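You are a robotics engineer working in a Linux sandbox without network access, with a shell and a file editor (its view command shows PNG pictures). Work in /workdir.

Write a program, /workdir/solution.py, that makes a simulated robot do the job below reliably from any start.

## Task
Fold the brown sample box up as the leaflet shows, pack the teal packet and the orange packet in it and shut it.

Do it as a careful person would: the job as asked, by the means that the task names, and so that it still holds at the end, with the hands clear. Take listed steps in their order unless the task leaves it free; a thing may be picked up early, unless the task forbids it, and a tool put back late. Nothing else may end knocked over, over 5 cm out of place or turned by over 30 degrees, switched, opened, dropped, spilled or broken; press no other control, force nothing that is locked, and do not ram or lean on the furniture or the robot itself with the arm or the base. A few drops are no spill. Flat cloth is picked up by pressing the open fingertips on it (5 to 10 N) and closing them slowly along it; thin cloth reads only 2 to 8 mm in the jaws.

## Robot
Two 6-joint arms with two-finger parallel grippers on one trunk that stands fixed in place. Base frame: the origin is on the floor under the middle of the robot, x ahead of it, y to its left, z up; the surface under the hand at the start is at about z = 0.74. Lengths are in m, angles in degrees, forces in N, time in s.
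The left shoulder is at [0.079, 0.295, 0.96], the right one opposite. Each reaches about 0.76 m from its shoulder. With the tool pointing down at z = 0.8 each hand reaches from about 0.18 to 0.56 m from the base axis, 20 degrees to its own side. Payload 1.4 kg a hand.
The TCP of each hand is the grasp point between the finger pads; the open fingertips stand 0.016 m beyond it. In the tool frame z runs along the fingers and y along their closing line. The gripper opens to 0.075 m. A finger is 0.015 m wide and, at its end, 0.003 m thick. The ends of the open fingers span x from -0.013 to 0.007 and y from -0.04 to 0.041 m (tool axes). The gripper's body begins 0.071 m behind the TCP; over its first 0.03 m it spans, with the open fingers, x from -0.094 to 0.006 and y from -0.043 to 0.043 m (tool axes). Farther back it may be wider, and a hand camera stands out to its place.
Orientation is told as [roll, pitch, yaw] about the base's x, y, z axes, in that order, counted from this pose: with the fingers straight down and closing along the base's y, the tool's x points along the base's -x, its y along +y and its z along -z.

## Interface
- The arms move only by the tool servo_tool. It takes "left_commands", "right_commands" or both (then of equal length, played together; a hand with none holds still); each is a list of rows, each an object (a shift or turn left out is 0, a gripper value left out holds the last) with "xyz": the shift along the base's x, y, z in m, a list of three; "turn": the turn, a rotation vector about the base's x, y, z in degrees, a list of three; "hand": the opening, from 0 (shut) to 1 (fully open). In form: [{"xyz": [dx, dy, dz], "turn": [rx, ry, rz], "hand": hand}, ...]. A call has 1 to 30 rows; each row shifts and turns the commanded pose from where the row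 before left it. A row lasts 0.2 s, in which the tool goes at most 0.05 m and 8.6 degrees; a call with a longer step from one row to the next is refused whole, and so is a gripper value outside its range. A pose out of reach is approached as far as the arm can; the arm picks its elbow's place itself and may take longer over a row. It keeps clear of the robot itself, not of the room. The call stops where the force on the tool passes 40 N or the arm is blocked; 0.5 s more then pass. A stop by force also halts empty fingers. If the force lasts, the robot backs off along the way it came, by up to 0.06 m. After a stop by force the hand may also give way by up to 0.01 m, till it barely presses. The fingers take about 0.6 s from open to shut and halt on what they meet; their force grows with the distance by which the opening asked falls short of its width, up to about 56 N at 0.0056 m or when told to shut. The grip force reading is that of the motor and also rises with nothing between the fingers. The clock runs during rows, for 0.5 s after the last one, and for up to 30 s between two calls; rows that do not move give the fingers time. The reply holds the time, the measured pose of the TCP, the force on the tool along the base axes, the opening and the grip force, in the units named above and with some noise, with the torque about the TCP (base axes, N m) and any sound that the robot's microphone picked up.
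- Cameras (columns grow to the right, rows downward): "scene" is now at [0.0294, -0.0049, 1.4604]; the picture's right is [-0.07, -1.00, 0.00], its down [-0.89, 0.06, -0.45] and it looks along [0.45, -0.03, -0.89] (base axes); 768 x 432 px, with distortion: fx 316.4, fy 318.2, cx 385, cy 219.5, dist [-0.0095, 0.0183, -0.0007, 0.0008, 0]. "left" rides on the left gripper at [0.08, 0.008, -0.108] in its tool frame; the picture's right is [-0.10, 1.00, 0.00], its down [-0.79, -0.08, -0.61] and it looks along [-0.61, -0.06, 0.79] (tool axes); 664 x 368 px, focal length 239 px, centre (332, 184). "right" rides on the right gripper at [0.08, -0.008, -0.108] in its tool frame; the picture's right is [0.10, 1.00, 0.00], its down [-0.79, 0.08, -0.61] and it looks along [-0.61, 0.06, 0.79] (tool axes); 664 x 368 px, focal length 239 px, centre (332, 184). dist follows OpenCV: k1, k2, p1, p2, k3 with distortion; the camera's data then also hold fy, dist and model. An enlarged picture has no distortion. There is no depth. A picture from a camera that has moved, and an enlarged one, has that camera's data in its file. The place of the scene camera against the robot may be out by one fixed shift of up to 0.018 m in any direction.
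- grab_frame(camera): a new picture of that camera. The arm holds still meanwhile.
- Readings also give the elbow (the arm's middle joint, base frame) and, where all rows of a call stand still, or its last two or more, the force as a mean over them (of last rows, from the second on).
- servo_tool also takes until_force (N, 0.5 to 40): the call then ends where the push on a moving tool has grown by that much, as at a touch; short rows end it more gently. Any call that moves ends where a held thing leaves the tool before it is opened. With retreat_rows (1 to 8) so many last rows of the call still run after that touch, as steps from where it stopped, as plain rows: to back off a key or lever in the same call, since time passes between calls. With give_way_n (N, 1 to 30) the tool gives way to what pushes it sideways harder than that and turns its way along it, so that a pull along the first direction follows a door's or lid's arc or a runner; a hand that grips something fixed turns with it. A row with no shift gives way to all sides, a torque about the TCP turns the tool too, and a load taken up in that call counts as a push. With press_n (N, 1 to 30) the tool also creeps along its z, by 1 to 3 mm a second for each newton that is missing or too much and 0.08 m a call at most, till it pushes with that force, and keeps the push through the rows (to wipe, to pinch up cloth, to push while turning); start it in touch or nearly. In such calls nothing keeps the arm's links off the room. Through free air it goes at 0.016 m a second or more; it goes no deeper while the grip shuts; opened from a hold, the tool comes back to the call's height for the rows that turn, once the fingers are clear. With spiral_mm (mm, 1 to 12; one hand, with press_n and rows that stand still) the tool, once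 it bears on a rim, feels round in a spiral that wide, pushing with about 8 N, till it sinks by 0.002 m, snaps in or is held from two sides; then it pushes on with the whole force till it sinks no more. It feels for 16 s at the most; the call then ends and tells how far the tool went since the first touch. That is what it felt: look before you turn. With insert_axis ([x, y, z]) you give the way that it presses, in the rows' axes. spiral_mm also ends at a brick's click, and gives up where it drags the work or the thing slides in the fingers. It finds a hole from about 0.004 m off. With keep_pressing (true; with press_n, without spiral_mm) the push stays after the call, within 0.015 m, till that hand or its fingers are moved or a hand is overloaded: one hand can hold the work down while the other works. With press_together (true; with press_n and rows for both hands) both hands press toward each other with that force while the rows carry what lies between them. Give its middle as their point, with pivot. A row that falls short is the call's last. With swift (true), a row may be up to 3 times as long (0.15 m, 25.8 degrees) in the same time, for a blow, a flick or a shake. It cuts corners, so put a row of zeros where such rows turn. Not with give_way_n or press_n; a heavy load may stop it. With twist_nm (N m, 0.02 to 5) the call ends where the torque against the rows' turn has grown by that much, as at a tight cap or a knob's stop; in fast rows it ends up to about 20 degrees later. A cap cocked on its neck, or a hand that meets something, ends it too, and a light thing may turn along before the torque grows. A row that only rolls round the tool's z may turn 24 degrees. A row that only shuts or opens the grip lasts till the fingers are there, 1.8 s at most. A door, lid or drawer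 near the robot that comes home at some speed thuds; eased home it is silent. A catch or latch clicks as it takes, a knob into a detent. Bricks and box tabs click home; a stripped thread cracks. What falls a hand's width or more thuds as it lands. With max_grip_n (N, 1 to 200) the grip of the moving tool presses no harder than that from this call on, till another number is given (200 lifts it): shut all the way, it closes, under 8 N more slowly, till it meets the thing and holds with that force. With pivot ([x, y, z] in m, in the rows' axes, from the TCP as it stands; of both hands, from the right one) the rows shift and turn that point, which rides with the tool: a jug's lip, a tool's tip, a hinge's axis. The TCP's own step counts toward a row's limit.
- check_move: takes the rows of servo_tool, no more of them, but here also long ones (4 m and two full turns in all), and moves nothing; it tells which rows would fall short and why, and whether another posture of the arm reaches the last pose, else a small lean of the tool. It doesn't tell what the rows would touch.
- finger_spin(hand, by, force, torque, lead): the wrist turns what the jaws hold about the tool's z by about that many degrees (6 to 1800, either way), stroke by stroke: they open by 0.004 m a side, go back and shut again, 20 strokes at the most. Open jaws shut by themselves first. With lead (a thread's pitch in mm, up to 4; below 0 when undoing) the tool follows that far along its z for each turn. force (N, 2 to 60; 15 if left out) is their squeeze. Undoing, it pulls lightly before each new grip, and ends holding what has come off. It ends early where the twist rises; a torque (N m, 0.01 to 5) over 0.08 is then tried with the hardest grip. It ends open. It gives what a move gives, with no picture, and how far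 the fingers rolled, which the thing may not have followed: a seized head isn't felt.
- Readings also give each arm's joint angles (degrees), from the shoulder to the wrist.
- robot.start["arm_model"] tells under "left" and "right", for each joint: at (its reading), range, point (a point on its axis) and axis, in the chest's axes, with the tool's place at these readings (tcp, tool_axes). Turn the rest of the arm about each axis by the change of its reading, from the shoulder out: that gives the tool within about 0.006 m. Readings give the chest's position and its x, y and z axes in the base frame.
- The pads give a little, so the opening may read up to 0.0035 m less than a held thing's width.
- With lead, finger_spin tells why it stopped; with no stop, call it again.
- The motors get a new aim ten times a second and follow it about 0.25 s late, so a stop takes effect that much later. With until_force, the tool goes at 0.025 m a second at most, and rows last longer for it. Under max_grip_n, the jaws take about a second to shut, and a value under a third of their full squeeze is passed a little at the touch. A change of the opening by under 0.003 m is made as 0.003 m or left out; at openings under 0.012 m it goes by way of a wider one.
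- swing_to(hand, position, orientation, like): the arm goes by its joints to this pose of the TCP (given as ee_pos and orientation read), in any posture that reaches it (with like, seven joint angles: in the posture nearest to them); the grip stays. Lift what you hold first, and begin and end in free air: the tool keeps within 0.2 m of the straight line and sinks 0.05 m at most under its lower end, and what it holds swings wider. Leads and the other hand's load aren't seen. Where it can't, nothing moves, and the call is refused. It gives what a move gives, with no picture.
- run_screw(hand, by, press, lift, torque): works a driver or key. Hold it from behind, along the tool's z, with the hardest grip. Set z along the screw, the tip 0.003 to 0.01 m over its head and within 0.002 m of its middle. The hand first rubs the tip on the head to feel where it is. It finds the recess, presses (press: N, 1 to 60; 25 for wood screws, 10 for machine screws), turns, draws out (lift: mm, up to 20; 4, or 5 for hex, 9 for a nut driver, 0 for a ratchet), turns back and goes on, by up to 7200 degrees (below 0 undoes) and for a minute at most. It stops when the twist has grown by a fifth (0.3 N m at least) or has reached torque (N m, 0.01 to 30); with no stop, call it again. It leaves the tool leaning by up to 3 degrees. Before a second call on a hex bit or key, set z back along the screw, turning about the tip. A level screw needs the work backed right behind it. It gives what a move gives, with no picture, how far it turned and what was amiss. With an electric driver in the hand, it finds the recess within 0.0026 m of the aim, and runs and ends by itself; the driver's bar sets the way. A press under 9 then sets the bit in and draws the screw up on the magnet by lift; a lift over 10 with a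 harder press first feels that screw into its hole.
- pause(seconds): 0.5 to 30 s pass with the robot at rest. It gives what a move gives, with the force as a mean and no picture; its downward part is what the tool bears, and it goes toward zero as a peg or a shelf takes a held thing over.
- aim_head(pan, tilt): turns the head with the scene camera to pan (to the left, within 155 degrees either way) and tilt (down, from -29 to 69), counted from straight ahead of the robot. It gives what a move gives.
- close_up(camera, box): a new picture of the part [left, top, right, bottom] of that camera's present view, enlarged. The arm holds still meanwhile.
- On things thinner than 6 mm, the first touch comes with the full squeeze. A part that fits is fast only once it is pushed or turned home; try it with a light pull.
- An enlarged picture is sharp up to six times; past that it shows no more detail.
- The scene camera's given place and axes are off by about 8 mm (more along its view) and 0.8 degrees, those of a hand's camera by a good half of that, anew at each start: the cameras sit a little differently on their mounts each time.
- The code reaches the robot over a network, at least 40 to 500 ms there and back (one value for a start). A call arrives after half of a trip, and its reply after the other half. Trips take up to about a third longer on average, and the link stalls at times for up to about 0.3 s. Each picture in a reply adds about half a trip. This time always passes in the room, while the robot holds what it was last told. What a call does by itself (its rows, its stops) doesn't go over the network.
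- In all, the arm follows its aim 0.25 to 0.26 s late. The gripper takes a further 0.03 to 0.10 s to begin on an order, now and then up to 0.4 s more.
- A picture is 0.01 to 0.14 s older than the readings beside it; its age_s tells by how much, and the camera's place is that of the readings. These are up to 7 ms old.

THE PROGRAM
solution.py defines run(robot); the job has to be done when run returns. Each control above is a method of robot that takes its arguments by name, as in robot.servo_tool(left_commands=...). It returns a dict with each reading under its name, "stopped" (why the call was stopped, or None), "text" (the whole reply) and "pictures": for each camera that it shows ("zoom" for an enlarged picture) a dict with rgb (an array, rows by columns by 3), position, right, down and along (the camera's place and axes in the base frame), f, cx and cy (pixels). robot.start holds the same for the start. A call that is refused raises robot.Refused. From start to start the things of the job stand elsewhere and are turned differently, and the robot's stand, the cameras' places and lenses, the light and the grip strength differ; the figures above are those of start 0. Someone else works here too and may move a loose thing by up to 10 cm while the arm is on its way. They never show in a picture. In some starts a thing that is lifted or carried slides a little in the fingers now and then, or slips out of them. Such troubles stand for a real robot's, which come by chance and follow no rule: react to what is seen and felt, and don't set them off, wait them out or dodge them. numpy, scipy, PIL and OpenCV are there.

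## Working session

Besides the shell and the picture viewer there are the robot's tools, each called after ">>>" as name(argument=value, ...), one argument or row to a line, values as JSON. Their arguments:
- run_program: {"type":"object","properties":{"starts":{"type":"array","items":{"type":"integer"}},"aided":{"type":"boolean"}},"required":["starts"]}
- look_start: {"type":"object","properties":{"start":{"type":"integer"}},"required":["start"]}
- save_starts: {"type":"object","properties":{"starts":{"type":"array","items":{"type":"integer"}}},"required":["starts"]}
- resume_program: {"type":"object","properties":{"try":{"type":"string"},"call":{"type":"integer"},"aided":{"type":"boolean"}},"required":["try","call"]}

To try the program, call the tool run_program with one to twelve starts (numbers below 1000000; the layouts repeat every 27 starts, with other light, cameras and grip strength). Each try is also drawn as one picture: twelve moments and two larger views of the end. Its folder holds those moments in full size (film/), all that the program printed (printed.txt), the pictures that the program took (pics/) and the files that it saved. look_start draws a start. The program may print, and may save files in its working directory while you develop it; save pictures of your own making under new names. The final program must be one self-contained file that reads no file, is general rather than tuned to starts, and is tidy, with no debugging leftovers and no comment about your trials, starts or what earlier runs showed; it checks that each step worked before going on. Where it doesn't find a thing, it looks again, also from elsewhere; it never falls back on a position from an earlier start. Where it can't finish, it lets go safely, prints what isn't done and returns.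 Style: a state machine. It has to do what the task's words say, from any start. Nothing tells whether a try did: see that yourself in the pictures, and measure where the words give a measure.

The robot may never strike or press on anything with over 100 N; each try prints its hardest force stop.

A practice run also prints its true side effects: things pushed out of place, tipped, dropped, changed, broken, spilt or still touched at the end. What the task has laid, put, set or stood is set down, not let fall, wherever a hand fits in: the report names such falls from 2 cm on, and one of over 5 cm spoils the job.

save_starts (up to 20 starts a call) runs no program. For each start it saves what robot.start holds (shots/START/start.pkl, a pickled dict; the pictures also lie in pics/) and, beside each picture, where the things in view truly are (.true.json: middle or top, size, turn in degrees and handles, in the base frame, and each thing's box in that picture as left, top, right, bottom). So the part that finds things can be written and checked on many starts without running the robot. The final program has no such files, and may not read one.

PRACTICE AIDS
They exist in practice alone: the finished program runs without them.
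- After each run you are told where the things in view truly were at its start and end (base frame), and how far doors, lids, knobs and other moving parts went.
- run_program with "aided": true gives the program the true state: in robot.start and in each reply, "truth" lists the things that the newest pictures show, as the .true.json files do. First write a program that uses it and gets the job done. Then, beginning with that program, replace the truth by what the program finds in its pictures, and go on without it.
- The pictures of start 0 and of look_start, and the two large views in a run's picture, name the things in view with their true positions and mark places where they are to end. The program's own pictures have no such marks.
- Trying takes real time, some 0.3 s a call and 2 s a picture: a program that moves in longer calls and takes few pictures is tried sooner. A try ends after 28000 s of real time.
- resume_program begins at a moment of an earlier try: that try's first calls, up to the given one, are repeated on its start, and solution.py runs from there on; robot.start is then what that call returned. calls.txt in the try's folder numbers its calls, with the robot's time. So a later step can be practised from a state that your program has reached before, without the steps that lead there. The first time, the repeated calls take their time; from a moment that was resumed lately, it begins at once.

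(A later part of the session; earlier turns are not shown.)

```bash
cd /workdir; cat src/g_plan.py src/h_work.py
```

```text
# ---------------------------------------------------------------- choosing grips

PINCHED = 3 * MM
AJAR = 34 * MM
RUN_UP = 0.045
HOVER = 12
FEASIBLE = 0.15


class Pinch:
    """The fingers on both faces of a panel, with their tips out (mm) from its crease and along it from its middle.

    They point at the crease but for the lean (degrees); flip tells which way round the hand is.
    """

    def __init__(self, arm, name, out, along, lean, flip):
        panel = PANELS[name]
        self.arm, self.name, self.choice = arm, name, (out, int(along), int(lean), flip)
        pointing = panel.axis * math.sin(math.radians(lean)) - panel.outward * math.cos(math.radians(lean))
        self.local = tips_at(panel.pivot + (panel.outward * out + panel.axis * along) * MM, axes(pointing, flip * UP))

    def on(self, carton):
        return carton.frames[self.name] @ self.local

    def entry(self, standing, first):
        """The pose for the first carton, shifted so that the panel, as it stands, lies midway between the fingers."""
        pose = self.on(first)
        return pose + pose.R[:, 1] * (pose.R[:, 1] @ (self.on(standing).p - pose.p))

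    def sweep(self, standing, plan):
        """The joints by which the arm takes this pinch and leads the carton through the plan."""
        poses = [self.entry(standing, plan[0]).back(RUN_UP)] + [self.on(carton) for carton in through(plan, 25)]
        return [joints for joints in map(self.arm.joints_for, poses) if joints is not None]

    def clear_of(self, carton):
        """The points of the carton that these fingers must not touch."""
        flat = [n for n in carried_by(self.name) if n == self.name or abs(carton.angles[n]) < 12]
        return carton.dots([n for n in NAMES if n not in flat])


def pinches(arm, name, outs, alongs, leans):
    return [Pinch(arm, name, *choice) for choice in itertools.product(outs, alongs, leans, (1, -1))]


class Stroke:
    """A way for the fingertips over a thing.

    Each key holds their x, y and z (mm) in its frame, their tilt about its x (degrees) and their opening (mm).
    """

    def __init__(self, arm, keys, R):
        self.arm, self.keys, self.R = arm, keys, R

    def on(self, frame):
        return [(frame @ tips_at(np.array([x, y, z]) * MM, turn(ACROSS, tilt) @ self.R), opening * MM)
                for x, y, z, tilt, opening in self.keys]

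    def sweep(self, frame):
        return [self.arm.joints_for(pose) for pose, _ in self.on(frame)[::1 + len(self.keys) // 8]]

    def rate(self, frame, obstacles, floor=0.0):
        return ease(self.arm, [(pose, opening, obstacles) for pose, opening in self.on(frame)], floor)


def strokes(arms, keys, leans=(0, -15, 15, -30, 30)):
    """The stroke with the fingers closing along the thing's y, by either hand, either way round and leaning sideways."""
    return [Stroke(arm, keys, turn(ALONG, lean) @ axes(-UP, flip * ALONG))
            for lean in leans for arm in arms for flip in (1, -1)]


def downward(leans):
    """Tool axes all round that lean so many degrees from straight down."""
    return [turn(toward(way), lean) @ axes(-UP, toward(spin))
            for lean in leans for way in range(0, 360 if lean else 1, 45) for spin in range(0, 360, 45)]


def pins(arms, spots, leans=(0, 15, 28)):
    """The ways down onto one of the spots (mm) with shut fingers, and up again."""
    return [Stroke(arm, [(x, y, z + HOVER, 0, 0), (x, y, z + 30, 0, 0)], R)
            for R in downward(leans) for arm in arms for x, y, z in spots]


def ease(arm, stages, floor=-9.0):
    """How safely (1 or more is ample, 0 is at a limit) the arm passes stages of pose, opening and obstacles.

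    The rating is given up once it falls under the floor.
    """
    score, path = 2.0, []
    for pose, _, _ in stages:
        path.append(arm.joints_for(pose))
        score = min(score, spare(path[-1]) / 8)
        if score <= floor:
            return score
    for joints, (_, opening, obstacles) in zip(path, stages):
        fingers, body = obstacles.gaps(arm, joints, opening)
        score = min(score, (fingers - HALF) / 0.004, (body - HALF) / 0.012, arm.trust(joints))
        if score <= floor:
            break
    return score


def easiest(options, rate, enough=1.2):
    """The first option rated as enough, or else the best one, with its rating."""
    best, top = None, -1.0
    for option in options:
        score = rate(option, top)
        if score > top:
            best, top = option, score
            if top >= enough:
                break
    return best, top


def feasible(rated, purpose):
    """The option, provided that its rating will do."""
    option, score = rated
    if score < FEASIBLE:
        raise Trouble(f"there is no way to {purpose}")
    return option


def best_pinch(options, cartons, obstacles, standing=None, enough=1.2):
    """The easiest pinch that leads the carton through these states, after being taken on the standing one."""
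    cartons = through(cartons, 9)
    checked = [*cartons[-1:0:-3], cartons[0]]
    during = [obstacles.plus(options[0].clear_of(carton)) for carton in checked]
    before = standing and obstacles.plus(standing.dots())
    released = cartons[-1].bent({options[0].name: min(cartons[-1].angles[options[0].name], 100)})

    def rate(pinch, floor):
        score = min(2.0, 0.5 + spare(pinch.arm.joints_for(pinch.on(released).back(RUN_UP))) / 8)
        for carton in checked + cartons:
            score = min(score, spare(pinch.arm.joints_for(pinch.on(carton))) / 8)
            if score <= floor:
                return score
        stages = [(pinch.on(carton), PINCHED, rest) for carton, rest in zip(checked, during)]
        if standing:
            entry = pinch.entry(standing, cartons[0])
            stages += [(entry.back(way), AJAR, before) for way in (0, RUN_UP / 2, RUN_UP)]
        return min(score, ease(pinch.arm, stages, floor))

    return easiest(options, rate, enough)


def best_stroke(options, frame, obstacles, enough=1.2):
    return easiest(options, lambda stroke, floor: stroke.rate(frame, obstacles, floor), enough)


def best_helper(helps, arm, postures, opening, frame, around):
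    """The easiest stroke for the other hand while this arm is in these postures."""
    return best_stroke([stroke for stroke in helps if stroke.arm is not arm], frame, around.beside(arm, postures, opening))


def best_team(leads, helps, frame, around, spared=(NOTHING, NOTHING), also=lambda lead: 2.0):
    """The easiest two strokes for the two hands at once, each clear of its own points, and their rating."""
    helpers = {}

    def rate(stroke, floor):
        score = stroke.rate(frame, around.plus(spared[0]), floor)
        if score > max(floor, 0.0):
            helpers[stroke], room = best_helper(helps, stroke.arm, stroke.sweep(frame), stroke.keys[0][4] * MM,
                                                frame, around.plus(spared[1]))
            score = min(score, room)
        return min(score, also(stroke)) if score > max(floor, 0.0) else score

    lead, score = easiest(leads, rate, 0.9)
    return (lead, helpers.get(lead)), score


# ---------------------------------------------------------------- skills

CAMERA_IN_TOOL = np.array([0.08, 0.0, -0.108])
SIGHT_IN_TOOL = unit([-0.3, 0.0, 0.95])
PARKED = np.array([45.0, 10.0, 95.0, 74.0, 0.0, 5.0])
LEAN_ON = 8 * MM
PRESS_ON = 14 * MM
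BEAR_DOWN = 26 * MM
GENTLY = 0.12
SLIP = 1.1
RECOGNISED = 0.27
TABLE_TOP = [[x, y, TABLE] for x in (0.22, 0.75) for y in (-0.15, 0.42)]
LID_PARTS = carried_by("back")
SPRUNG_OPEN, SHUT = {"back": 46, "lid": 39, "flap": 56}, {"back": 88, "lid": 88, "flap": 90}
SQUARE_FIRST = [0, -15, 15, -30, 30, -45, 45]
KEPT_SHARE = [0, 15, 60], [0.5, 0.565, 0.6]


class Bench:
    """What is known of the table and the things on it, and the skills that work with them."""

    def __init__(self, robot):
        self.rig = Rig(robot)
        self.left, self.right = self.rig.arms
        self.rng = np.random.default_rng(0)
        self.carton = None
        self.corner = (0.0, -1.0)
        self.things = np.zeros((0, 3))
        self.packets = {}
        self.packed = {}
        self.held = {}
        self.load = None
        self.unsure = {}
        self.overview = None

    @property
    def locked(self):
        """Whether both tabs of the front wall have been heard to click home."""
        return self.rig.clicks >= 2

    def surroundings(self, arm=None, but=None):
        """All but the carton and the packet named; the other arm counts if this one is given."""
        clouds = [pose(PACKET_DOTS) for colour, pose in self.packets.items() if colour != but]
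        found = Obstacles(self.corner, self.things).plus(*clouds)
        other = self.rig.other(arm)
        return found.beside(other, [other.joints], other.width) if arm else found

    def obstacles(self, arm):
        return self.surroundings(arm).plus(self.carton.dots())

    def travel(self, arm, goal, opening=None, obstacles=None):
        """Go through free air to a pose or to joints."""
        arm.drifted(np.zeros(6))
        joints = arm.joints_for(goal) if isinstance(goal, Pose) else goal
        if spare(joints) < 0:
            raise Trouble(f"the {arm.name} arm cannot reach there")
        opening = arm.opening if opening is None else opening
        path = route(arm, joints, obstacles or self.obstacles(arm), max(opening, arm.opening))
        self.rig.drive({arm: path}, openings={arm: opening})

    def park(self, arm):
        self.travel(arm, PARKED * [arm.side, 1, 1, 1, 1, arm.side], WIDE)

    def lookouts(self, arm, target, obstacles, gap, count, far=0.27):
        """Joints from which the hand's camera has the target in plain sight."""
        found = []
        for _ in range(200 * count):
            R = axes(turn(toward(self.rng.uniform(0, 360)), self.rng.uniform(0, 60)) @ -UP,
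                     toward(self.rng.uniform(0, 360)))
            joints = arm.joints_for(Pose(target - R @ (SIGHT_IN_TOOL * self.rng.uniform(0.18, far) + CAMERA_IN_TOOL), R))
            if spare(joints) > 6 and (R @ SIGHT_IN_TOOL)[2] < -0.55 and obstacles.gap(arm, joints, WIDE) > gap:
                found.append(joints)
                if len(found) == count:
                    break
        return found

    def stand_by(self, arm):
        """Take the hand to its own side of the carton, where its camera looks at it."""
        middle = self.carton.at(0, 0, 25)
        options = self.lookouts(arm, middle, self.obstacles(arm), 0.03, 60, far=0.33)

        def cost(joints):
            beside = (arm.side * (hand_skin(arm.pose_of(joints), WIDE) - middle)[:, 1]).min()
            return 3000 * max(0.0, 0.12 - beside) + np.abs(joints - arm.wanted).max()

        if options:
            self.travel(arm, min(options, key=cost), WIDE)
        else:
            self.park(arm)

    def close_view(self, points):
        """An enlarged picture of these points from the scene camera."""
        pixels = self.overview.project(points)[0]
        middle, size = (pixels.max(0) + pixels.min(0)) / 2, self.overview.size
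        half = min(max(((np.ptp(pixels, axis=0) + 30) / size).max(), 0.2), 1.0) * size / 2
        middle = np.clip(middle, half, size - half)
        return self.rig.view("scene", [*(middle - half), *(middle + half)])

    def look(self, **doubt):
        """Measure the carton anew, and with it how far the hands are off and where nearby packets lie."""
        views = [self.close_view(self.carton.corners())] + [self.rig.view(arm.name) for arm in self.rig.arms]
        fit = self.measure(views, doubt)
        if fit.match < RECOGNISED:
            raise Trouble("the carton does not look as it should")
        self.carton, self.unsure = fit.carton, {}
        for arm, drift in zip(self.rig.arms, fit.drifts[1:]):
            arm.drifted(drift)
        self.packets = {colour: find_packet(views[0], colour) or pose for colour, pose in self.packets.items()}

    def measure(self, views, doubt):
        """The best fit of the carton, which may have tipped onto its back wall or off it unless it is held."""
        if any(self.held.values()) and self.carton.tilt > 5:
            return measured(self.carton, views, {"shift": 0.012, "turn": 5, **doubt})
        creeping = {name: 1.0 for name in ("back", "lid") if self.carton.angles[name] > 20}
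        guesses = [self.carton] if self.held else self.postures()
        return max((measured(guess, views, {**creeping, **doubt} if guess.tilt < 5 else {**doubt, "back": 0})
                    for guess in guesses), key=lambda fit: fit.evidence)

    def postures(self):
        """The ways in which the carton can rest by itself."""
        if self.carton.angles["back"] > 70:
            return [self.carton.laid().bent(angles) for angles in (SHUT if self.carton.gape > 16 else {}, SPRUNG_OPEN)]
        return [self.carton.resting(tipped) for tipped in {False, self.carton.angles["back"] > 20}]

    def confirm(self, **doubt):
        """A last look from close by; returns the small motion by which the carton lies off where it was thought."""
        expected = self.carton
        self.look(**doubt)
        distance, angle = self.carton.pose.apart(expected.pose)
        if distance > 0.025 or angle > 12:
            raise Trouble("the carton has moved")
        return self.carton.laid().pose @ expected.laid().pose.inverse()

    def search(self, near):
        """Views in which to seek a thing that was last known there: from the head, then from the hands."""
        for arm in self.rig.arms:
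            self.park(arm)
        yield self.close_view([near + 0.17 * toward(way) for way in range(0, 360, 90)])
        yield self.close_view(TABLE_TOP)
        for spot in [near, self.carton.at(0, 0), *(self.carton.at(*170 * toward(way)) for way in range(0, 360, 60))]:
            for arm in self.rig.arms:
                for joints in self.lookouts(arm, spot, self.obstacles(arm), 0.03, 1, far=0.35):
                    self.travel(arm, joints)
                    yield self.rig.view(arm.name)
                    self.park(arm)

    def make_way(self, arm, postures):
        """Take the other hand, if it is idle, out of the way of these postures."""
        other = self.rig.other(arm)
        swept = Obstacles(self.corner).beside(arm, postures, AJAR)
        if other not in self.held and swept.gap(other, other.joints, other.width) < 0.05:
            self.park(other)

    def take(self, pinch, plan):
        """Close the fingers on the panel, after a last look; returns the plan fitted to where the carton lies."""
        arm = pinch.arm
        self.make_way(arm, pinch.sweep(self.carton, plan))
        self.travel(arm, pinch.entry(self.carton, plan[0]).back(RUN_UP), AJAR)
        motion = self.confirm(**{pinch.name: 3})
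        plan = [carton.moved(motion) for carton in plan]
        pose = pinch.entry(self.carton, plan[0])
        self.rig.follow(arm, [pose.back(RUN_UP)])
        self.rig.settle(arm, 2 * MM)
        self.rig.follow(arm, [pose])
        self.rig.settle(arm)
        self.held[arm] = pinch
        if not self.rig.hold(arm, 200, PINCHED, 2 * MM):
            raise Trouble(f"the {arm.name} fingers did not close on the {pinch.name}")
        self.carton = plan[0]
        return plan

    def grasp(self, options, plan):
        """Take the pinch, out of these, that best leads the carton through the plan."""
        rated = best_pinch(options, plan, self.surroundings(), self.carton)
        return self.take(feasible(rated, f"pinch the {options[0].name}"), plan)

    def lead(self, arm, *cartons, press=LEAN_ON, pace=0.6):
        """Bring the carton by the pinched panel through these states, leaning on the table."""
        states = through([self.carton, *cartons], 8)
        poses = [self.held[arm].on(carton) + -press * UP for carton in states]
        try:
            self.rig.follow(arm, poses, pace)
        except Trouble:
            self.carton = states[np.argmin([np.dot(pose.apart(arm.pose), [500, 1]) for pose in poses])]
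            raise
        self.carton = states[-1]

    def let_go(self, *arms, opening=AJAR):
        for arm in arms:
            if arm in self.held:
                if self.held.pop(arm):
                    self.rig.grip(arm, opening)
                self.withdraw(arm, -arm.goal.R[:, 2] * RUN_UP)

    def withdraw(self, arm, shift):
        """Move the tool that way from where it is, bending aside where the arm does not reach."""
        here = Pose(arm.pose.p, arm.goal.R)
        ends = [Pose(here.p + shift + aside * 0.4 * np.linalg.norm(shift) * way, turn(way, aside * angle) @ here.R)
                for aside in (0, 0.5, 1) for angle in (0, 15) for way in BALL if way @ shift > -MM]
        end, _ = easiest(ends, lambda pose, _: spare(arm.joints_for(pose)), 3.0)
        self.rig.follow(arm, [end or here])

    def overbend(self, arm, plan, most, dwell, press=LEAN_ON):
        """Hold the pinched panel well past its place, as far as there is room, so that it springs back to there."""
        pinch, last = self.held[arm], plan[-1]
        for angle in np.arange(last.angles[pinch.name], most + 1, 2):
            if best_pinch([pinch], [plan[-1], last.bent({pinch.name: angle})], self.surroundings(arm))[1] < 0.05:
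                break
            last = last.bent({pinch.name: angle})
        self.unsure = {pinch.name: 40}
        self.lead(arm, *plan[1:], last, press=press)
        if dwell:
            self.rig.wait(dwell)
        rest = last.angles[pinch.name] * np.interp(dwell, *KEPT_SHARE)
        self.lead(arm, last.bent({pinch.name: rest + 11}), press=press)
        self.lead(arm, self.carton.laid(), press=0)
        self.let_go(arm)
        self.carton = self.carton.bent({pinch.name: rest})
        self.look(**{pinch.name: 8})

    def wall_pinches(self, arm, name):
        """Pinches on a side wall that keep above the packets, and above the table where the wall leans far out."""
        out = 29 if self.packed or self.carton.angles[name] < 45 else 23
        return pinches(arm, name, [out], [0, -25, 25], SQUARE_FIRST)

    def carry(self, goal, suits=lambda carton: False):
        """Bring the carton by a side wall to that place, or to one that suits, with as many grips as it takes."""
        walls = [self.wall_pinches(arm, name) for arm in (self.right, self.left) for name in SIDES
                 if self.carton.angles[name] > 30]
        for _ in range(6):
            ways = [(options, between(self.carton, Carton(goal.pose, self.carton.angles), share))
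                    for share in (1.0, 0.7, 0.4, 0.2) for options in walls]
            way, score = easiest(ways, lambda way, _: best_pinch(*way, self.surroundings(), self.carton, 0.6)[1], 0.6)
            if score < FEASIBLE:
                spots = [(x, y, 19.5 if self.packed else 1.5) for x in (0, -30, 30) for y in (0, -25, 25)]
                self.drag(self.rig.arms, spots, capped((goal.pose.p - self.carton.pose.p) * [1, 1, 0], 0.07))
            else:
                arm = way[0][0].arm
                self.lead(arm, *self.grasp(*way)[1:], press=2 * MM)
                self.let_go(arm)
                self.look()
            distance, angle = self.carton.pose.apart(goal.pose)
            if distance < 0.025 and angle < 8 or suits(self.carton):
                return
        raise Trouble("the carton could not be brought into place")

    def best_place(self, rate, yaws):
        """The nearest place on the table where the carton is rated well even if it lies a little askew."""
        rest = cKDTree(self.surroundings().points)

        def rating(place, floor):
            score = (place.dots().mean(0)[:2] - self.corner - 0.02).min() / 0.02
            if score > floor:
                swept = np.vstack([carton.dots()[::3] for carton in between(self.carton, place, size=15)[1:]])
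                score = min(score, rest.query(swept, distance_upper_bound=0.05)[0].min() / 0.02)
            for askew in (-3, 3):
                if score > max(floor, 0.0):
                    score = min(score, rate(place.moved(Pose.about(place.pose.p, UP, askew))))
            return score

        yaws = [yaw for yaw in yaws if abs(yaw + 90 - wrap(self.carton.yaw + 90)) < 172]
        stations = itertools.product((0.38, 0.42, 0.46), self.corner[1] + steps(0.08, 0.28, 0.041), yaws)
        places = sorted((Carton.lying(*place, self.carton.angles) for place in stations),
                        key=lambda place: np.dot(place.pose.apart(self.carton.pose), [500, 1]))
        return easiest(places, rating, 0.8)

    def arrange(self, rate, yaws=range(-210, -59, 15)):
        """Bring the carton to where the next step is rated well enough; tells whether it lies so now."""
        for wanted in (0.65, 0.4, FEASIBLE):
            here = rate(self.carton)
            if here >= wanted:
                return True
            place, score = self.best_place(rate, yaws)
            if score > max(here + 0.1, FEASIBLE):
                self.carry(place, lambda carton: rate(carton) >= wanted)
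        return rate(self.carton) >= FEASIBLE

    def prepare(self, ways, **where):
        """Arrange the carton for one of the ways, each some pinches and what gives their plan, and take hold.

        Returns the arm and the plan.
        """
        def best(carton):
            return easiest(ways, lambda way, _: best_pinch(way[0], way[1](carton), self.surroundings(), carton, 0.9)[1], 0.9)

        self.arrange(lambda carton: best(carton)[1], **where)
        options, plan_for = feasible(best(self.carton), f"pinch the {ways[0][0][0].name}")
        return options[0].arm, self.grasp(options, plan_for(self.carton))

    def team_up(self, team, **where):
        """Arrange the carton for the two strokes that team picks on it, and return them."""
        self.arrange(lambda carton: team(carton)[1], **where)
        return feasible(team(self.carton), "bring both hands to the carton")

    def begin(self, stroke, frame):
        """Bring the hand to the start of a stroke."""
        self.make_way(stroke.arm, stroke.sweep(frame))
        self.travel(stroke.arm, *stroke.on(frame)[0])
        self.held[stroke.arm] = None

    def pin(self, stroke, frame, press=PRESS_ON):
        """From the start of a pin's stroke, press on the thing."""
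        arm, (pose, _) = stroke.arm, stroke.on(frame)[0]
        self.rig.follow(arm, [pose])
        self.rig.settle(arm, 2 * MM)
        self.rig.follow(arm, [pose + -(HOVER * MM + press) * UP], GENTLY)

    def slide(self, arms, frame, spots, shift, around, own=NOTHING, press=PRESS_ON):
        """Push a thing, with its own points, along the table under the fingertips of an arm, which is returned."""
        ends = [(frame + way, around.plus(own + way)) for way in (0 * shift, shift)]
        rated = easiest(pins(arms, spots, (0, 15, 28, 42, 55)), lambda pin, floor: min(pin.rate(*end, floor) for end in ends))
        stroke = feasible(rated, "slide a thing that has to be moved")
        self.begin(stroke, frame)
        self.pin(stroke, frame, press)
        self.rig.follow(stroke.arm, [stroke.arm.goal + SLIP * shift], 0.3)
        self.let_go(stroke.arm)
        return stroke.arm

    def drag(self, arms, spots, shift):
        """Slide the carton under fingertips on one of these spots (mm) of its base."""
        before = self.carton
        arm = self.slide(arms, before.pose, spots, shift, self.surroundings(), before.dots())
        self.carton = before.moved(Pose(0.85 * shift))
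        self.stand_by(arm)
        self.look()
```

```bash
cd /workdir; ls runs/076_start22 | head -50; cat dev/harness.py 2>/dev/null | head -150; ls dev
```

```text
cal.pkl
calls.txt
ck_0006_calibrate.pkl
ck_0050_first_side.pkl
ck_0064_first_side.pkl
ck_0075_first_side.pkl
ck_0095_second_side.pkl
ck_0138_square_side.pkl
ck_0161_square_side.pkl
ck_0185_turn_ear.pkl
ck_0211_turn_ear.pkl
ck_0253_turn_ear.pkl
ck_0289_turn_ear.pkl
ck_0327_raise_front.pkl
ck_0383_lock_front.pkl
ck_0482_recover.pkl
ck_0497_lock_front.pkl
ck_0546_recover.pkl
ck_0560_lock_front.pkl
ck_0601_recover.pkl
ck_0615_lock_front.pkl
ck_0682_recover.pkl
ck_0696_lock_front.pkl
ck_0746_recover.pkl
ck_0760_raise_front.pkl
ck_0776_lock_front.pkl
ck_0857_recover.pkl
film
film.png
log.txt
obs_0064.pkl
obs_0075.pkl
obs_0080.pkl
obs_0095.pkl
obs_0100.pkl
obs_0112.pkl
obs_0116.pkl
obs_0135.pkl
obs_0138.pkl
obs_0143.pkl
obs_0161.pkl
obs_0166.pkl
obs_0185.pkl
obs_0190.pkl
obs_0211.pkl
obs_0216.pkl
obs_0227.pkl
obs_0232.pkl
obs_0253.pkl
obs_0258.pkl


# ======================= dev harness
import pickle, sys, types, base64, zlib, traceback, io, time
Arm.drift=np.zeros(6);Arm.mishaps=[]
_print=print;LOGF=[None]
def print(*a,loud=False,**k):
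    if LOGF[0]: _print(*a,file=LOGF[0],flush=True)
    if loud or not LOGF[0]: _print(*a,**k)
np.set_printoptions(precision=3, suppress=True, linewidth=220)
TN={'side+':'right side','side-':'left side','front ear+':'right front ear','front ear-':'left front ear','back ear+':'right back ear','back ear-':'left back ear','front':'front wall','top':'wall top','inner':'inner wall','back':'back wall','lid':'lid','flap':'lid flap','wing+':'right lid wing','wing-':'left lid wing'}
SHORT={n:''.join(w[0] for w in n.rstrip('+-').split())+(n[-1] if n[-1] in '+-' else '') for n in HINGES};SHORT['flap']='fl'
_m=types.ModuleType('sol');sys.modules['sol']=_m
for _k,_v in list(globals().items()):
    if isinstance(_v,type) and _v.__module__==Pose.__module__ and _k!='Pose': _v.__module__='sol';setattr(_m,_k,_v)
Pose.__module__='sol';_m.Pose=Pose
def _getstate(v): return {k:x for k,x in v.__dict__.items() if k not in('tint','card','layers')}
def _setstate(v,d):
    v.__dict__.update(d)
    pic={'rgb':v.rgb,'right':v.R[:,0],'down':v.R[:,1],'along':v.R[:,2],'position':v.position,'f':v.f[0],'fy':v.f[1],'cx':v.middle[0]+.5,'cy':v.middle[1]+.5}
    w=View(pic,v.grey);v.tint,v.card,v.layers=w.tint,w.card,w.layers
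View.__getstate__=_getstate;View.__setstate__=_setstate
class Spy:
    def __init__(s,robot,n=0,truth=None):
        s.robot,s.n,s.truth,s.start,s.Refused=robot,n,truth or {},robot.start,robot.Refused;s.fresh=set();s.last=robot.start;s.see(robot.start)
    def see(s,r):
        if 'truth' in r: s.fresh=set()
        for o in r.get('truth',[]): k=o['name'].replace('brown sample box ','');s.truth[k]=o;s.fresh.add(k)
    def __getattr__(s,name):
        def f(**a):
            r=getattr(s.robot,name)(**a);s.n+=1;s.see(r)
            if 'left_ee_pos' in r: s.last=r
            extra=[l for l in r['text'].split('\n') if any(w in l.lower() for w in('sound','click','thud','reach','short','stop','heard')) and 'stops so far' not in l]
            if r['stopped'] or extra: print('   !!',s.n,name,[e.replace('hand out of reach, approached as far as the arm can','OOR')[:150 if 'reach' in e else 70] for e in extra] or r['stopped'])
            return r
        return f
def true_carton(spy,guess):
    T=spy.truth
    if 'brown sample box' not in T: return guess
    ang={n:T[t]['now'] if t in T else guess.angles[n] for n,t in TN.items()}
    b=T['brown sample box'];A=[np.zeros(3)];B=[np.array(b['centre'])];a=[];bb=[]
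    for n in('side+','side-','front','back'):
        if TN[n] in spy.fresh:
            o=T[TN[n]];A.append(PANELS[n].pivot);B.append(np.array(o['pivot']));a.append(PANELS[n].axis*.08);bb.append(np.array(o['axis'])*.08)
    if len(A)<3: return Carton.lying(*b['centre'][:2],b['yaw'],ang)
    A,B=np.array(A),np.array(B)
    R=Rotation.align_vectors(np.vstack([B-B.mean(0),bb]),np.vstack([A-A.mean(0),a]))[0].as_matrix()
    p=B.mean(0)-R@A.mean(0)
    if b['tilt']<.7 and p[2]<.7425: return Carton.lying(*p[:2],heading(R[:,0]),ang)
    return Carton(Pose(p,R),ang)
def tell(c): return f"({c.pose.p[0]*1e3:.0f},{c.pose.p[1]*1e3:.0f}) yaw {c.yaw:.1f} "+(f'tilt {c.tilt:.0f} ' if c.tilt>.5 else '')+' '.join(f'{SHORT[n]}={a:.0f}' for n,a in c.angles.items() if abs(a)>1.5 and not(c.angles['inner']>93 and n[0] in 'sfti' and n!='flap' or c.angles['back']>25 and 'ear' in n))
JOB=[None]
def T(): return tell(true_carton(JOB[0].rig.robot,JOB[0].carton)) if JOB[0].rig.robot.truth else ''
def say(*a): print(f' [{JOB[0].rig.robot.n}]',*a)
def after(cls,name,f):
    old=getattr(cls,name)
    def new(self,*a,**k):
        r=old(self,*a,**k);f(self,r,*a,**k);return r
    new.__name__=name;setattr(cls,name,new)
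_take=Bench.take
def take(s,r,*a,**k): say('pinch',r.arm.name,r.name,r.choice);return _take(s,r,*a,**k)
Bench.take=take
_carry=Bench.carry
def carry(s,goal,*a): say('carry to',goal.pose.p[:2],round(goal.yaw));_carry(s,goal,*a)
Bench.carry=carry
after(Rig,'wait',lambda s,r,t:t>1 and say('held',t,T()))
after(Rig,'squeeze',lambda s,r,arm,o,f:say('squeezed',o,arm.width,s.robot.last[arm.name+'_grip_force'],[round(true_carton(s.robot,JOB[0].carton).angles[n],1) for n in('front','top','inner')]))
after(Rig,'insist',lambda s,r,arm,p,*a,**k:say('insist',((arm.pose.p-p[-1].p)@JOB[0].carton.pose.R/MM).round(),'lead',round(np.linalg.norm(arm.goal.p-p[-1].p)/MM),T()))
def _cal_done(c):
    v=c.state*c.DOUBT
    print('  cal',len(c.sightings),'L',v[:6].round(1),(v[6:9]*1e3).round(1),'R',v[12:18].round(1),(v[18:21]*1e3).round(1),'head',(v[24:27]*1e3).round(1),'miss',np.linalg.norm(c.misfit(c.state)[33:].reshape(-1,6),axis=1).round(1))
CAL=[None]
after(Job,'calibrate',lambda s,r:(_cal_done(CAL[0]),say('blank',tell(s.carton),'| T',T()),pickle.dump((CAL[0].sightings,CAL[0].state,true_carton(s.rig.robot,s.carton)),open('cal.pkl','wb'))))
def hands(job):
    for a in job.rig.arms:
        print('    ',a.name[0],'err',((a.pose.p-a.goal.p)*1e3).round(1),np.degrees(twist_of(a.pose.R@a.goal.R.T)).round(1),'w',a.width,'F',job.rig.robot.last[a.name+'_contact_force'])
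def diff(c,t,names=()):
    d=(c.pose.p-t.pose.p)*1e3
    return f'{d[0]:.1f} {d[1]:.1f} {wrap(c.yaw-t.yaw):.1f}'+(f' TILT {c.tilt:.0f}/{t.tilt:.0f}' if abs(c.tilt-t.tilt)>2 else '')+''.join(f' {SHORT[n]}={c.angles[n]:.0f}/{t.angles[n]:.0f}' for n in HINGES if n in names or abs(c.angles[n]-t.angles[n])>3.5)
_measure=Job.measure
def measure(job,views,doubt):
    spy=job.rig.robot;t=true_carton(spy,job.carton);e=job.carton
    pickle.dump((views,e,(doubt,),{'locked':job.locked,'held':[bool(h) for h in job.held.values()]},t,set(spy.fresh)),open(f'obs_{spy.n:04d}.pkl','wb'))
    fit=_measure(job,views,doubt);d=fit.carton.pose.apart(e.pose)
    tips=' '.join(v.arm.name[0]+str(((v.arm.chain(v.joints+v.arm.errors+q)[3].p-v.arm.chain(v.joints+v.arm.errors)[3].p)*1e3).round().astype(int)).replace(' ',',') for v,q in zip(views[1:],fit.drifts[1:]) if np.abs(q).max()>.05)
    if spy.truth: print(f' [{spy.n}] look m={fit.match:.2f}/{fit.count:.0f} moved {d[0]*1e3:.0f},{d[1]:.0f} err',diff(fit.carton,t,[n for n in doubt if doubt[n]>3]),tips)
    else: print(f' [{spy.n}] look m={fit.match:.2f}/{fit.count:.0f} moved {d[0]*1e3:.0f},{d[1]:.0f}',tell(fit.carton),tips)
    return fit
Job.measure=measure
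_cal=Calibration.__init__
def cal_init(s,rig,carton):
    _cal(s,rig,carton);CAL[0]=s
Calibration.__init__=cal_init
TRUE0=[None]
def save(job,label):
    spy=job.rig.robot;job.rig.robot=None;ov=job.overview
    if ov is not None:
        job.overview=types.SimpleNamespace(**{k:getattr(ov,k) for k in('camera','position','R','f','middle','size')})
    pickle.dump((job,label,spy.n,spy.truth),open(f'ck_{spy.n:04d}_{label}.pkl','wb'));job.rig.robot=spy;job.overview=ov
    print(f"=== {spy.n} t={spy.last['time_s']:.0f} real={time.time()-T0:.0f} {label}",T())
def load(robot):
    job,label,n,truth=pickle.loads(zlib.decompress(base64.b64decode(min(RESUME,key=lambda r:abs(r[0]-robot.start['time_s']))[1])));job.rig.robot=Spy(robot,n,truth)
    ov=View.__new__(View);ov.__dict__.update(job.overview.__dict__);job.overview=ov
    fresh=Job(robot)
    if 'laid' not in job.__dict__: job.laid=set(job.packed)
    for a in job.rig.arms: a.mishaps=list(a.mishaps)
    for k,v in fresh.__dict__.items(): job.__dict__.setdefault(k,v)
    for k,v in fresh.rig.__dict__.items(): job.rig.__dict__.setdefault(k,v)
    return job,label
T0=time.time()
def run(robot):
    LOGF[0]=open('log.txt','w')
    if RESUME and robot.start['time_s']>0: job,label=load(robot);state=getattr(job,GOTO or label)
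    else: job=Job(Spy(robot));state=job.survey
    JOB[0]=job;trail=[];troubles=0
    try:
        while state:
            name=state.__name__
            def spied():
                try: return state()
                except (Trouble,ValueError) as e:
                    print(f'TROUBLE [{job.rig.robot.n}] {name}:',str(e)[:150],[f.name for f in traceback.extract_tb(sys.exc_info()[2])][2:],loud=True);hands(job);raise
            spied.__name__=name
            state=job.step(spied)
            if name!='decide': trail.append(name)
            if state!=job.decide: save(job,state.__name__ if state else 'end')
            troubles+=state==job.recover
            if state and state.__name__==STOP or troubles>MAXT: break
    except Exception:
        e=sys.exc_info();print('CRASH',repr(e[1])[:200],[f'{f.name}:{f.lineno}' for f in traceback.extract_tb(e[2])][1:],loud=True);hands(job)
    t=job.rig.robot.truth
    if t: print('TRUE',[t[TN[n]]['now'] for n in('front','top','inner','back','lid','flap')],[(job.carton.pose.inverse()(t[c+' packet']['centre'])/MM).round().tolist() for c in COLOURS],loud=True)
    print('END',job.rig.robot.n,f'real={time.time()-T0:.0f}',' '.join(f'{k}x{n}' if n>1 else k for k,n in[(k,len(list(g))) for k,g in itertools.groupby(trail)]),'|',tell(job.carton),'gape',round(job.carton.gape,1),loud=True)
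_settle=Rig.settle
def settle(rig,arm,within=1.0*MM):
    HIST.clear();_settle(rig,arm,within);d,a=arm.pose.apart(arm.goal)
    if d>within+2.5*MM or len(HIST)>5:
        print(f'   ?? settle {arm.name} left {d*1e3:.1f}mm {a:.1f}deg',(arm.joints-arm.wanted).round(1),'elbow',arm.wanted[2].round())
        for h in HIST: print('      hist',*h)
HIST=[]
_ll=Arm.learn_lag
def learn_lag(arm):
    HIST.append((round(arm.pose.apart(arm.goal)[0]*1e3,1),'err',(arm.joints-arm.wanted).round(1)[1:4],'lag',(arm.solve(arm.aim,True)-arm.joints).round(1)[1:4],'way',arm.way.round(1)[1:4]));_ll(arm)
Arm.learn_lag=learn_lag
Rig.settle=settle

def local(job,c): 
    t=job.rig.robot.truth
    if not t: return ''
    o=t[c+' packet'];k=true_carton(job.rig.robot,job.carton)
body.py
build.py
dry.py
dv.py
e1.py
e2.py
e3.py
e4.py
e5.py
e6.py
e7.py
e8.py
e9.py
ed.py
gapfit.py
gp.py
harness.py
lay.py
layouts.pkl
lib.py
mk.sh
mkstock.py
off.py
q.py
rect.py
s1.py
stock
tr.py
v4.py
vo.py
vt.py
x.py
x_close.py
```

```bash
cd /workdir; grep -n "lock_front" runs/076_start22/log.txt | head; wc runs/076_start22/log.txt; awk '/STATE lock_front|lock_front/{f=1} f{print; n++} n>70{exit}' runs/076_start22/log.txt | cut -c1-260
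```

```text
82:=== 383 t=849 real=1029 lock_front (460,-93) yaw -149.3 s+=85 fe+=89 be+=89 s-=84 fe-=92 be-=86 f=49
104:TROUBLE [482] lock_front: the tabs did not click home ['press_tabs']
107:lock_front: the tabs did not click home
110:=== 497 t=1079 real=1399 lock_front (463,-67) yaw -134.6 s+=85 fe+=88 be+=89 s-=85 fe-=88 be-=86 f=53 t=36 i=72
127:TROUBLE [546] lock_front: the inner wall did not fold down ['pinch_walls']
130:lock_front: the inner wall did not fold down
133:=== 560 t=1187 real=1554 lock_front (468,-70) yaw -134.5 s+=85 fe+=87 be+=88 s-=85 fe-=86 be-=86 f=53 t=32 i=72
144:TROUBLE [601] lock_front: the inner wall did not fold down ['pinch_walls']
147:lock_front: the inner wall did not fold down
150:=== 615 t=1298 real=1725 lock_front (482,-75) yaw -133.0 s+=85 fe+=89 be+=88 s-=85 fe-=89 be-=86 f=52 t=16 i=72
  217  2730 16398 runs/076_start22/log.txt
=== 383 t=849 real=1029 lock_front (460,-93) yaw -149.3 s+=85 fe+=89 be+=89 s-=84 fe-=92 be-=86 f=49
 [383] carry to [ 0.46  -0.059] -135
 [383] pinch right side+ (23, 0, 0, 1)
 [389] look m=0.48/403 moved 0,0 err 3.2 1.3 0.2 be+=93/89 s-=89/84 fe-=96/92 r[,0,,1,-2]
 [399] look m=0.43/408 moved 2,1 err 3.2 1.3 0.3 s+=89/85 be+=93/89 s-=89/84 fe-=96/92 r[,1,-1,,0]
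 [405] look m=0.37/505 moved 0,0 err 3.5 1.5 0.1 s+=89/85 be+=93/89 s-=89/84 fe-=96/92 l[,3,-3,-1] r[-1,,2,,0]
 [438] insist [1. 3. 3.] lead 21 (453,-55) yaw -133.0 tilt 2 s+=86 fe+=89 be+=89 s-=86 fe-=89 be-=86 f=84 t=61 i=60 b=2
 [440] insist [ 2. -1.  4.] lead 0 (453,-55) yaw -132.9 tilt 2 s+=86 fe+=89 be+=89 s-=86 fe-=89 be-=86 f=86 t=40 i=91 b=2
 [442] insist [ 2. -4.  1.] lead 0 (453,-55) yaw -132.9 be+=89 be-=86
   !! 443 servo_tool ['stopped in row 1 (left hand): the held thing left the tool; the comman']
 [446] squeezed 0.0095 0.01 3.9 [90.5, 60.9, 118.5]
 [449] squeezed 0.0 0.0092 27.4 [90.5, 60.4, 119.1]
 [455] look m=0.54/271 moved 6,2 err 3.5 0.2 0.5 be-=90/86 t=82/60 i=98/120 l[0,3,3] r[1,0,0]
 [460] squeezed 0.013 0.0115 1.2 [90.1, 60.5, 115.6]
 [462] squeezed 0.0095 0.0091 3.2 [90.5, 61.8, 117.8]
 [464] squeezed 0.0 0.0085 28.8 [90.4, 61.7, 117.9]
 [469] squeezed 0.013 0.0127 1.1 [89.9, 62.1, 112.5]
 [471] squeezed 0.0095 0.0097 1.7 [90.3, 62.8, 116.0]
 [473] squeezed 0.0 0.0086 28.2 [90.4, 63.0, 116.6]
 [478] squeezed 0.013 0.0127 1.1 [90.4, 62.8, 111.9]
 [480] squeezed 0.0095 0.0092 2.5 [90.3, 64.2, 115.5]
 [482] squeezed 0.0 0.0086 28.8 [90.3, 64.3, 115.5]
TROUBLE [482] lock_front: the tabs did not click home ['press_tabs']
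     l err [-0.2 -2.6  4.6] [-1.  -0.5  0.4] w 0.0086 F [4.3, -2.6, -0.3]
     r err [20.3 13.7 30. ] [ 4.6 -6.1 -0.2] w 0.0 F [-3.4, -2.1, 10.2]
lock_front: the tabs did not click home
=== 482 t=1041 real=1356 recover (462,-67) yaw -134.3 be+=89 be-=86
 [497] look m=0.54/714 moved 0,0 err 3.4 1.0 0.1 f=52/53 t=56/36 i=54/72 l[1,1,0] r[,1,-1,,0]
=== 497 t=1079 real=1399 lock_front (463,-67) yaw -134.6 s+=85 fe+=88 be+=89 s-=85 fe-=88 be-=86 f=53 t=36 i=72
 [502] look m=0.49/489 moved 0,0 err 3.0 1.0 0.2 t=56/36 i=54/72 l[,2,,2,-2] r[-1,,0,,1]
   ?? settle right left 0.6mm 0.1deg [ 0.  -0.2  0.4 -0.2 -0.1 -0.1] elbow 48.0
      hist 3.4 err [ 0.4 -0.2 -0.5] lag [ 0.3  0.6 -0.2] way [ 1.  -0.2 -1. ]
      hist 4.5 err [-0.3  1.1 -0.2] lag [-1.4 -0.3  1.1] way [-1.  1.  1.]
      hist 3.0 err [-0.1  0.6  0. ] lag [ 0.4 -0.4  1.1] way [ 1. -1.  1.]
      hist 3.0 err [-0.1  0.5  0.1] lag [ 0.5 -0.9  0.8] way [ 1.  -1.   0.8]
      hist 6.1 err [ 0.1 -0.6 -0.6] lag [ 0.3 -0.3  0.4] way [ 0.8 -1.  -1. ]
      hist 4.1 err [-0.  -0.6  0.8] lag [0.2 0.3 0.3] way [0.6 1.  1. ]
 [525] insist [0. 0. 2.] lead 10 (463,-67) yaw -134.6 tilt 4 s+=85 fe+=89 be+=89 s-=85 fe-=89 be-=86 f=84 t=36 i=72 b=3
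 [530] insist [ 1. -8.  4.] lead 4 (463,-67) yaw -134.5 tilt 5 s+=85 fe+=88 be+=89 s-=85 fe-=88 be-=86 f=62 t=23 i=80 b=4
 [532] insist [  2. -10.   1.] lead 0 (463,-67) yaw -134.6 s+=85 fe+=88 be+=89 s-=85 fe-=88 be-=86 f=68 t=22 i=80
 [534] insist [  2. -14.   5.] lead 0 (463,-67) yaw -134.6 s+=85 fe+=88 be+=89 s-=85 fe-=88 be-=86 f=61 t=30 i=82
 [537] squeezed 0.0095 0.0463 30.8 [60.5, 28.5, 83.3]
 [540] squeezed 0.0095 0.0463 30.8 [61.3, 27.4, 83.3]
 [543] squeezed 0.0095 0.0462 30.6 [62.7, 24.3, 83.3]
 [546] squeezed 0.0 0.046 29.5 [55.9, 32.1, 84.2]
TROUBLE [546] lock_front: the inner wall did not fold down ['pinch_walls']
     l err [-14.6   9.8   9.7] [ 2.1  3.6 -0.9] w 0.046 F [2.0, 0.0, 5.1]
     r err [ 1.   0.2 23.5] [ 0.  -0.1  0.1] w 0.0 F [-0.8, -1.2, 9.3]
lock_front: the inner wall did not fold down
=== 546 t=1157 real=1510 recover (463,-67) yaw -134.5 s+=86 fe+=88 be+=88 s-=86 fe-=88 be-=86 f=56 t=32 i=84
 [560] look m=0.53/741 moved 0,0 err 3.4 0.7 0.2 f=51/53 t=51/32 i=55/72 l[0,2,0] r[0,0,1]
=== 560 t=1187 real=1554 lock_front (468,-70) yaw -134.5 s+=85 fe+=87 be+=88 s-=85 fe-=86 be-=86 f=53 t=32 i=72
 [566] look m=0.47/414 moved 0,0 err 3.2 0.8 0.2 t=51/32 i=55/72 l[,0,,1,-1] r[-2,-1,,0]
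 [578] insist [0. 3. 3.] lead 11 (477,-72) yaw -133.0 tilt 3 s+=85 fe+=88 be+=88 s-=84 fe-=87 be-=86 f=76 t=32 i=72 b=2
   !! 583 servo_tool ['stopped in row 3 (left hand): the held thing left the tool; the comman']
 [584] insist [-1.  7. -6.] lead 36 (479,-72) yaw -132.9 s+=89 fe+=88 be+=88 s-=89 fe-=88 be-=86 f=74 t=36 i=87
 [586] insist [-2.  7.  4.] lead 0 (480,-72) yaw -132.9 tilt 3 be+=88 be-=86 b=2
 [589] insist [-2.  8.  4.] lead 11 (479,-72) yaw -132.9 be+=88 be-=86
 [592] squeezed 0.0095 0.0416 28.7 [79.0, 5.7, 118.6]
 [595] squeezed 0.0095 0.0416 28.7 [78.6, 5.0, 118.8]
 [598] squeezed 0.0095 0.0416 29.0 [78.4, 4.7, 118.9]
 [601] squeezed 0.0 0.0415 28.3 [79.4, 4.6, 119.8]
TROUBLE [601] lock_front: the inner wall did not fold down ['pinch_walls']
     l err [ 7.1 -4.7 12.4] [-1.2 -1.9 -0.2] w 0.0415 F [-4.2, 4.5, 4.7]
     r err [12.   4.2 23.1] [ 1.1 -2.4 -0. ] w 0.0 F [4.0, 0.6, 6.9]
lock_front: the inner wall did not fold down
=== 601 t=1267 real=1687 recover (479,-72) yaw -132.9 be+=88 be-=86
 [615] look m=0.54/818 moved 0,0 err 4.0 0.9 0.0 f=50/52 t=42/16 i=48/72 l[0,1,0] r[1,0,2]
=== 615 t=1298 real=1725 lock_front (482,-75) yaw -133.0 s+=85 fe+=89 be+=88 s-=85 fe-=89 be-=86 f=52 t=16 i=72
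 [615] carry to [ 0.46  -0.059] -120
 [615] pinch right side+ (23, 0, 0, 1)
```

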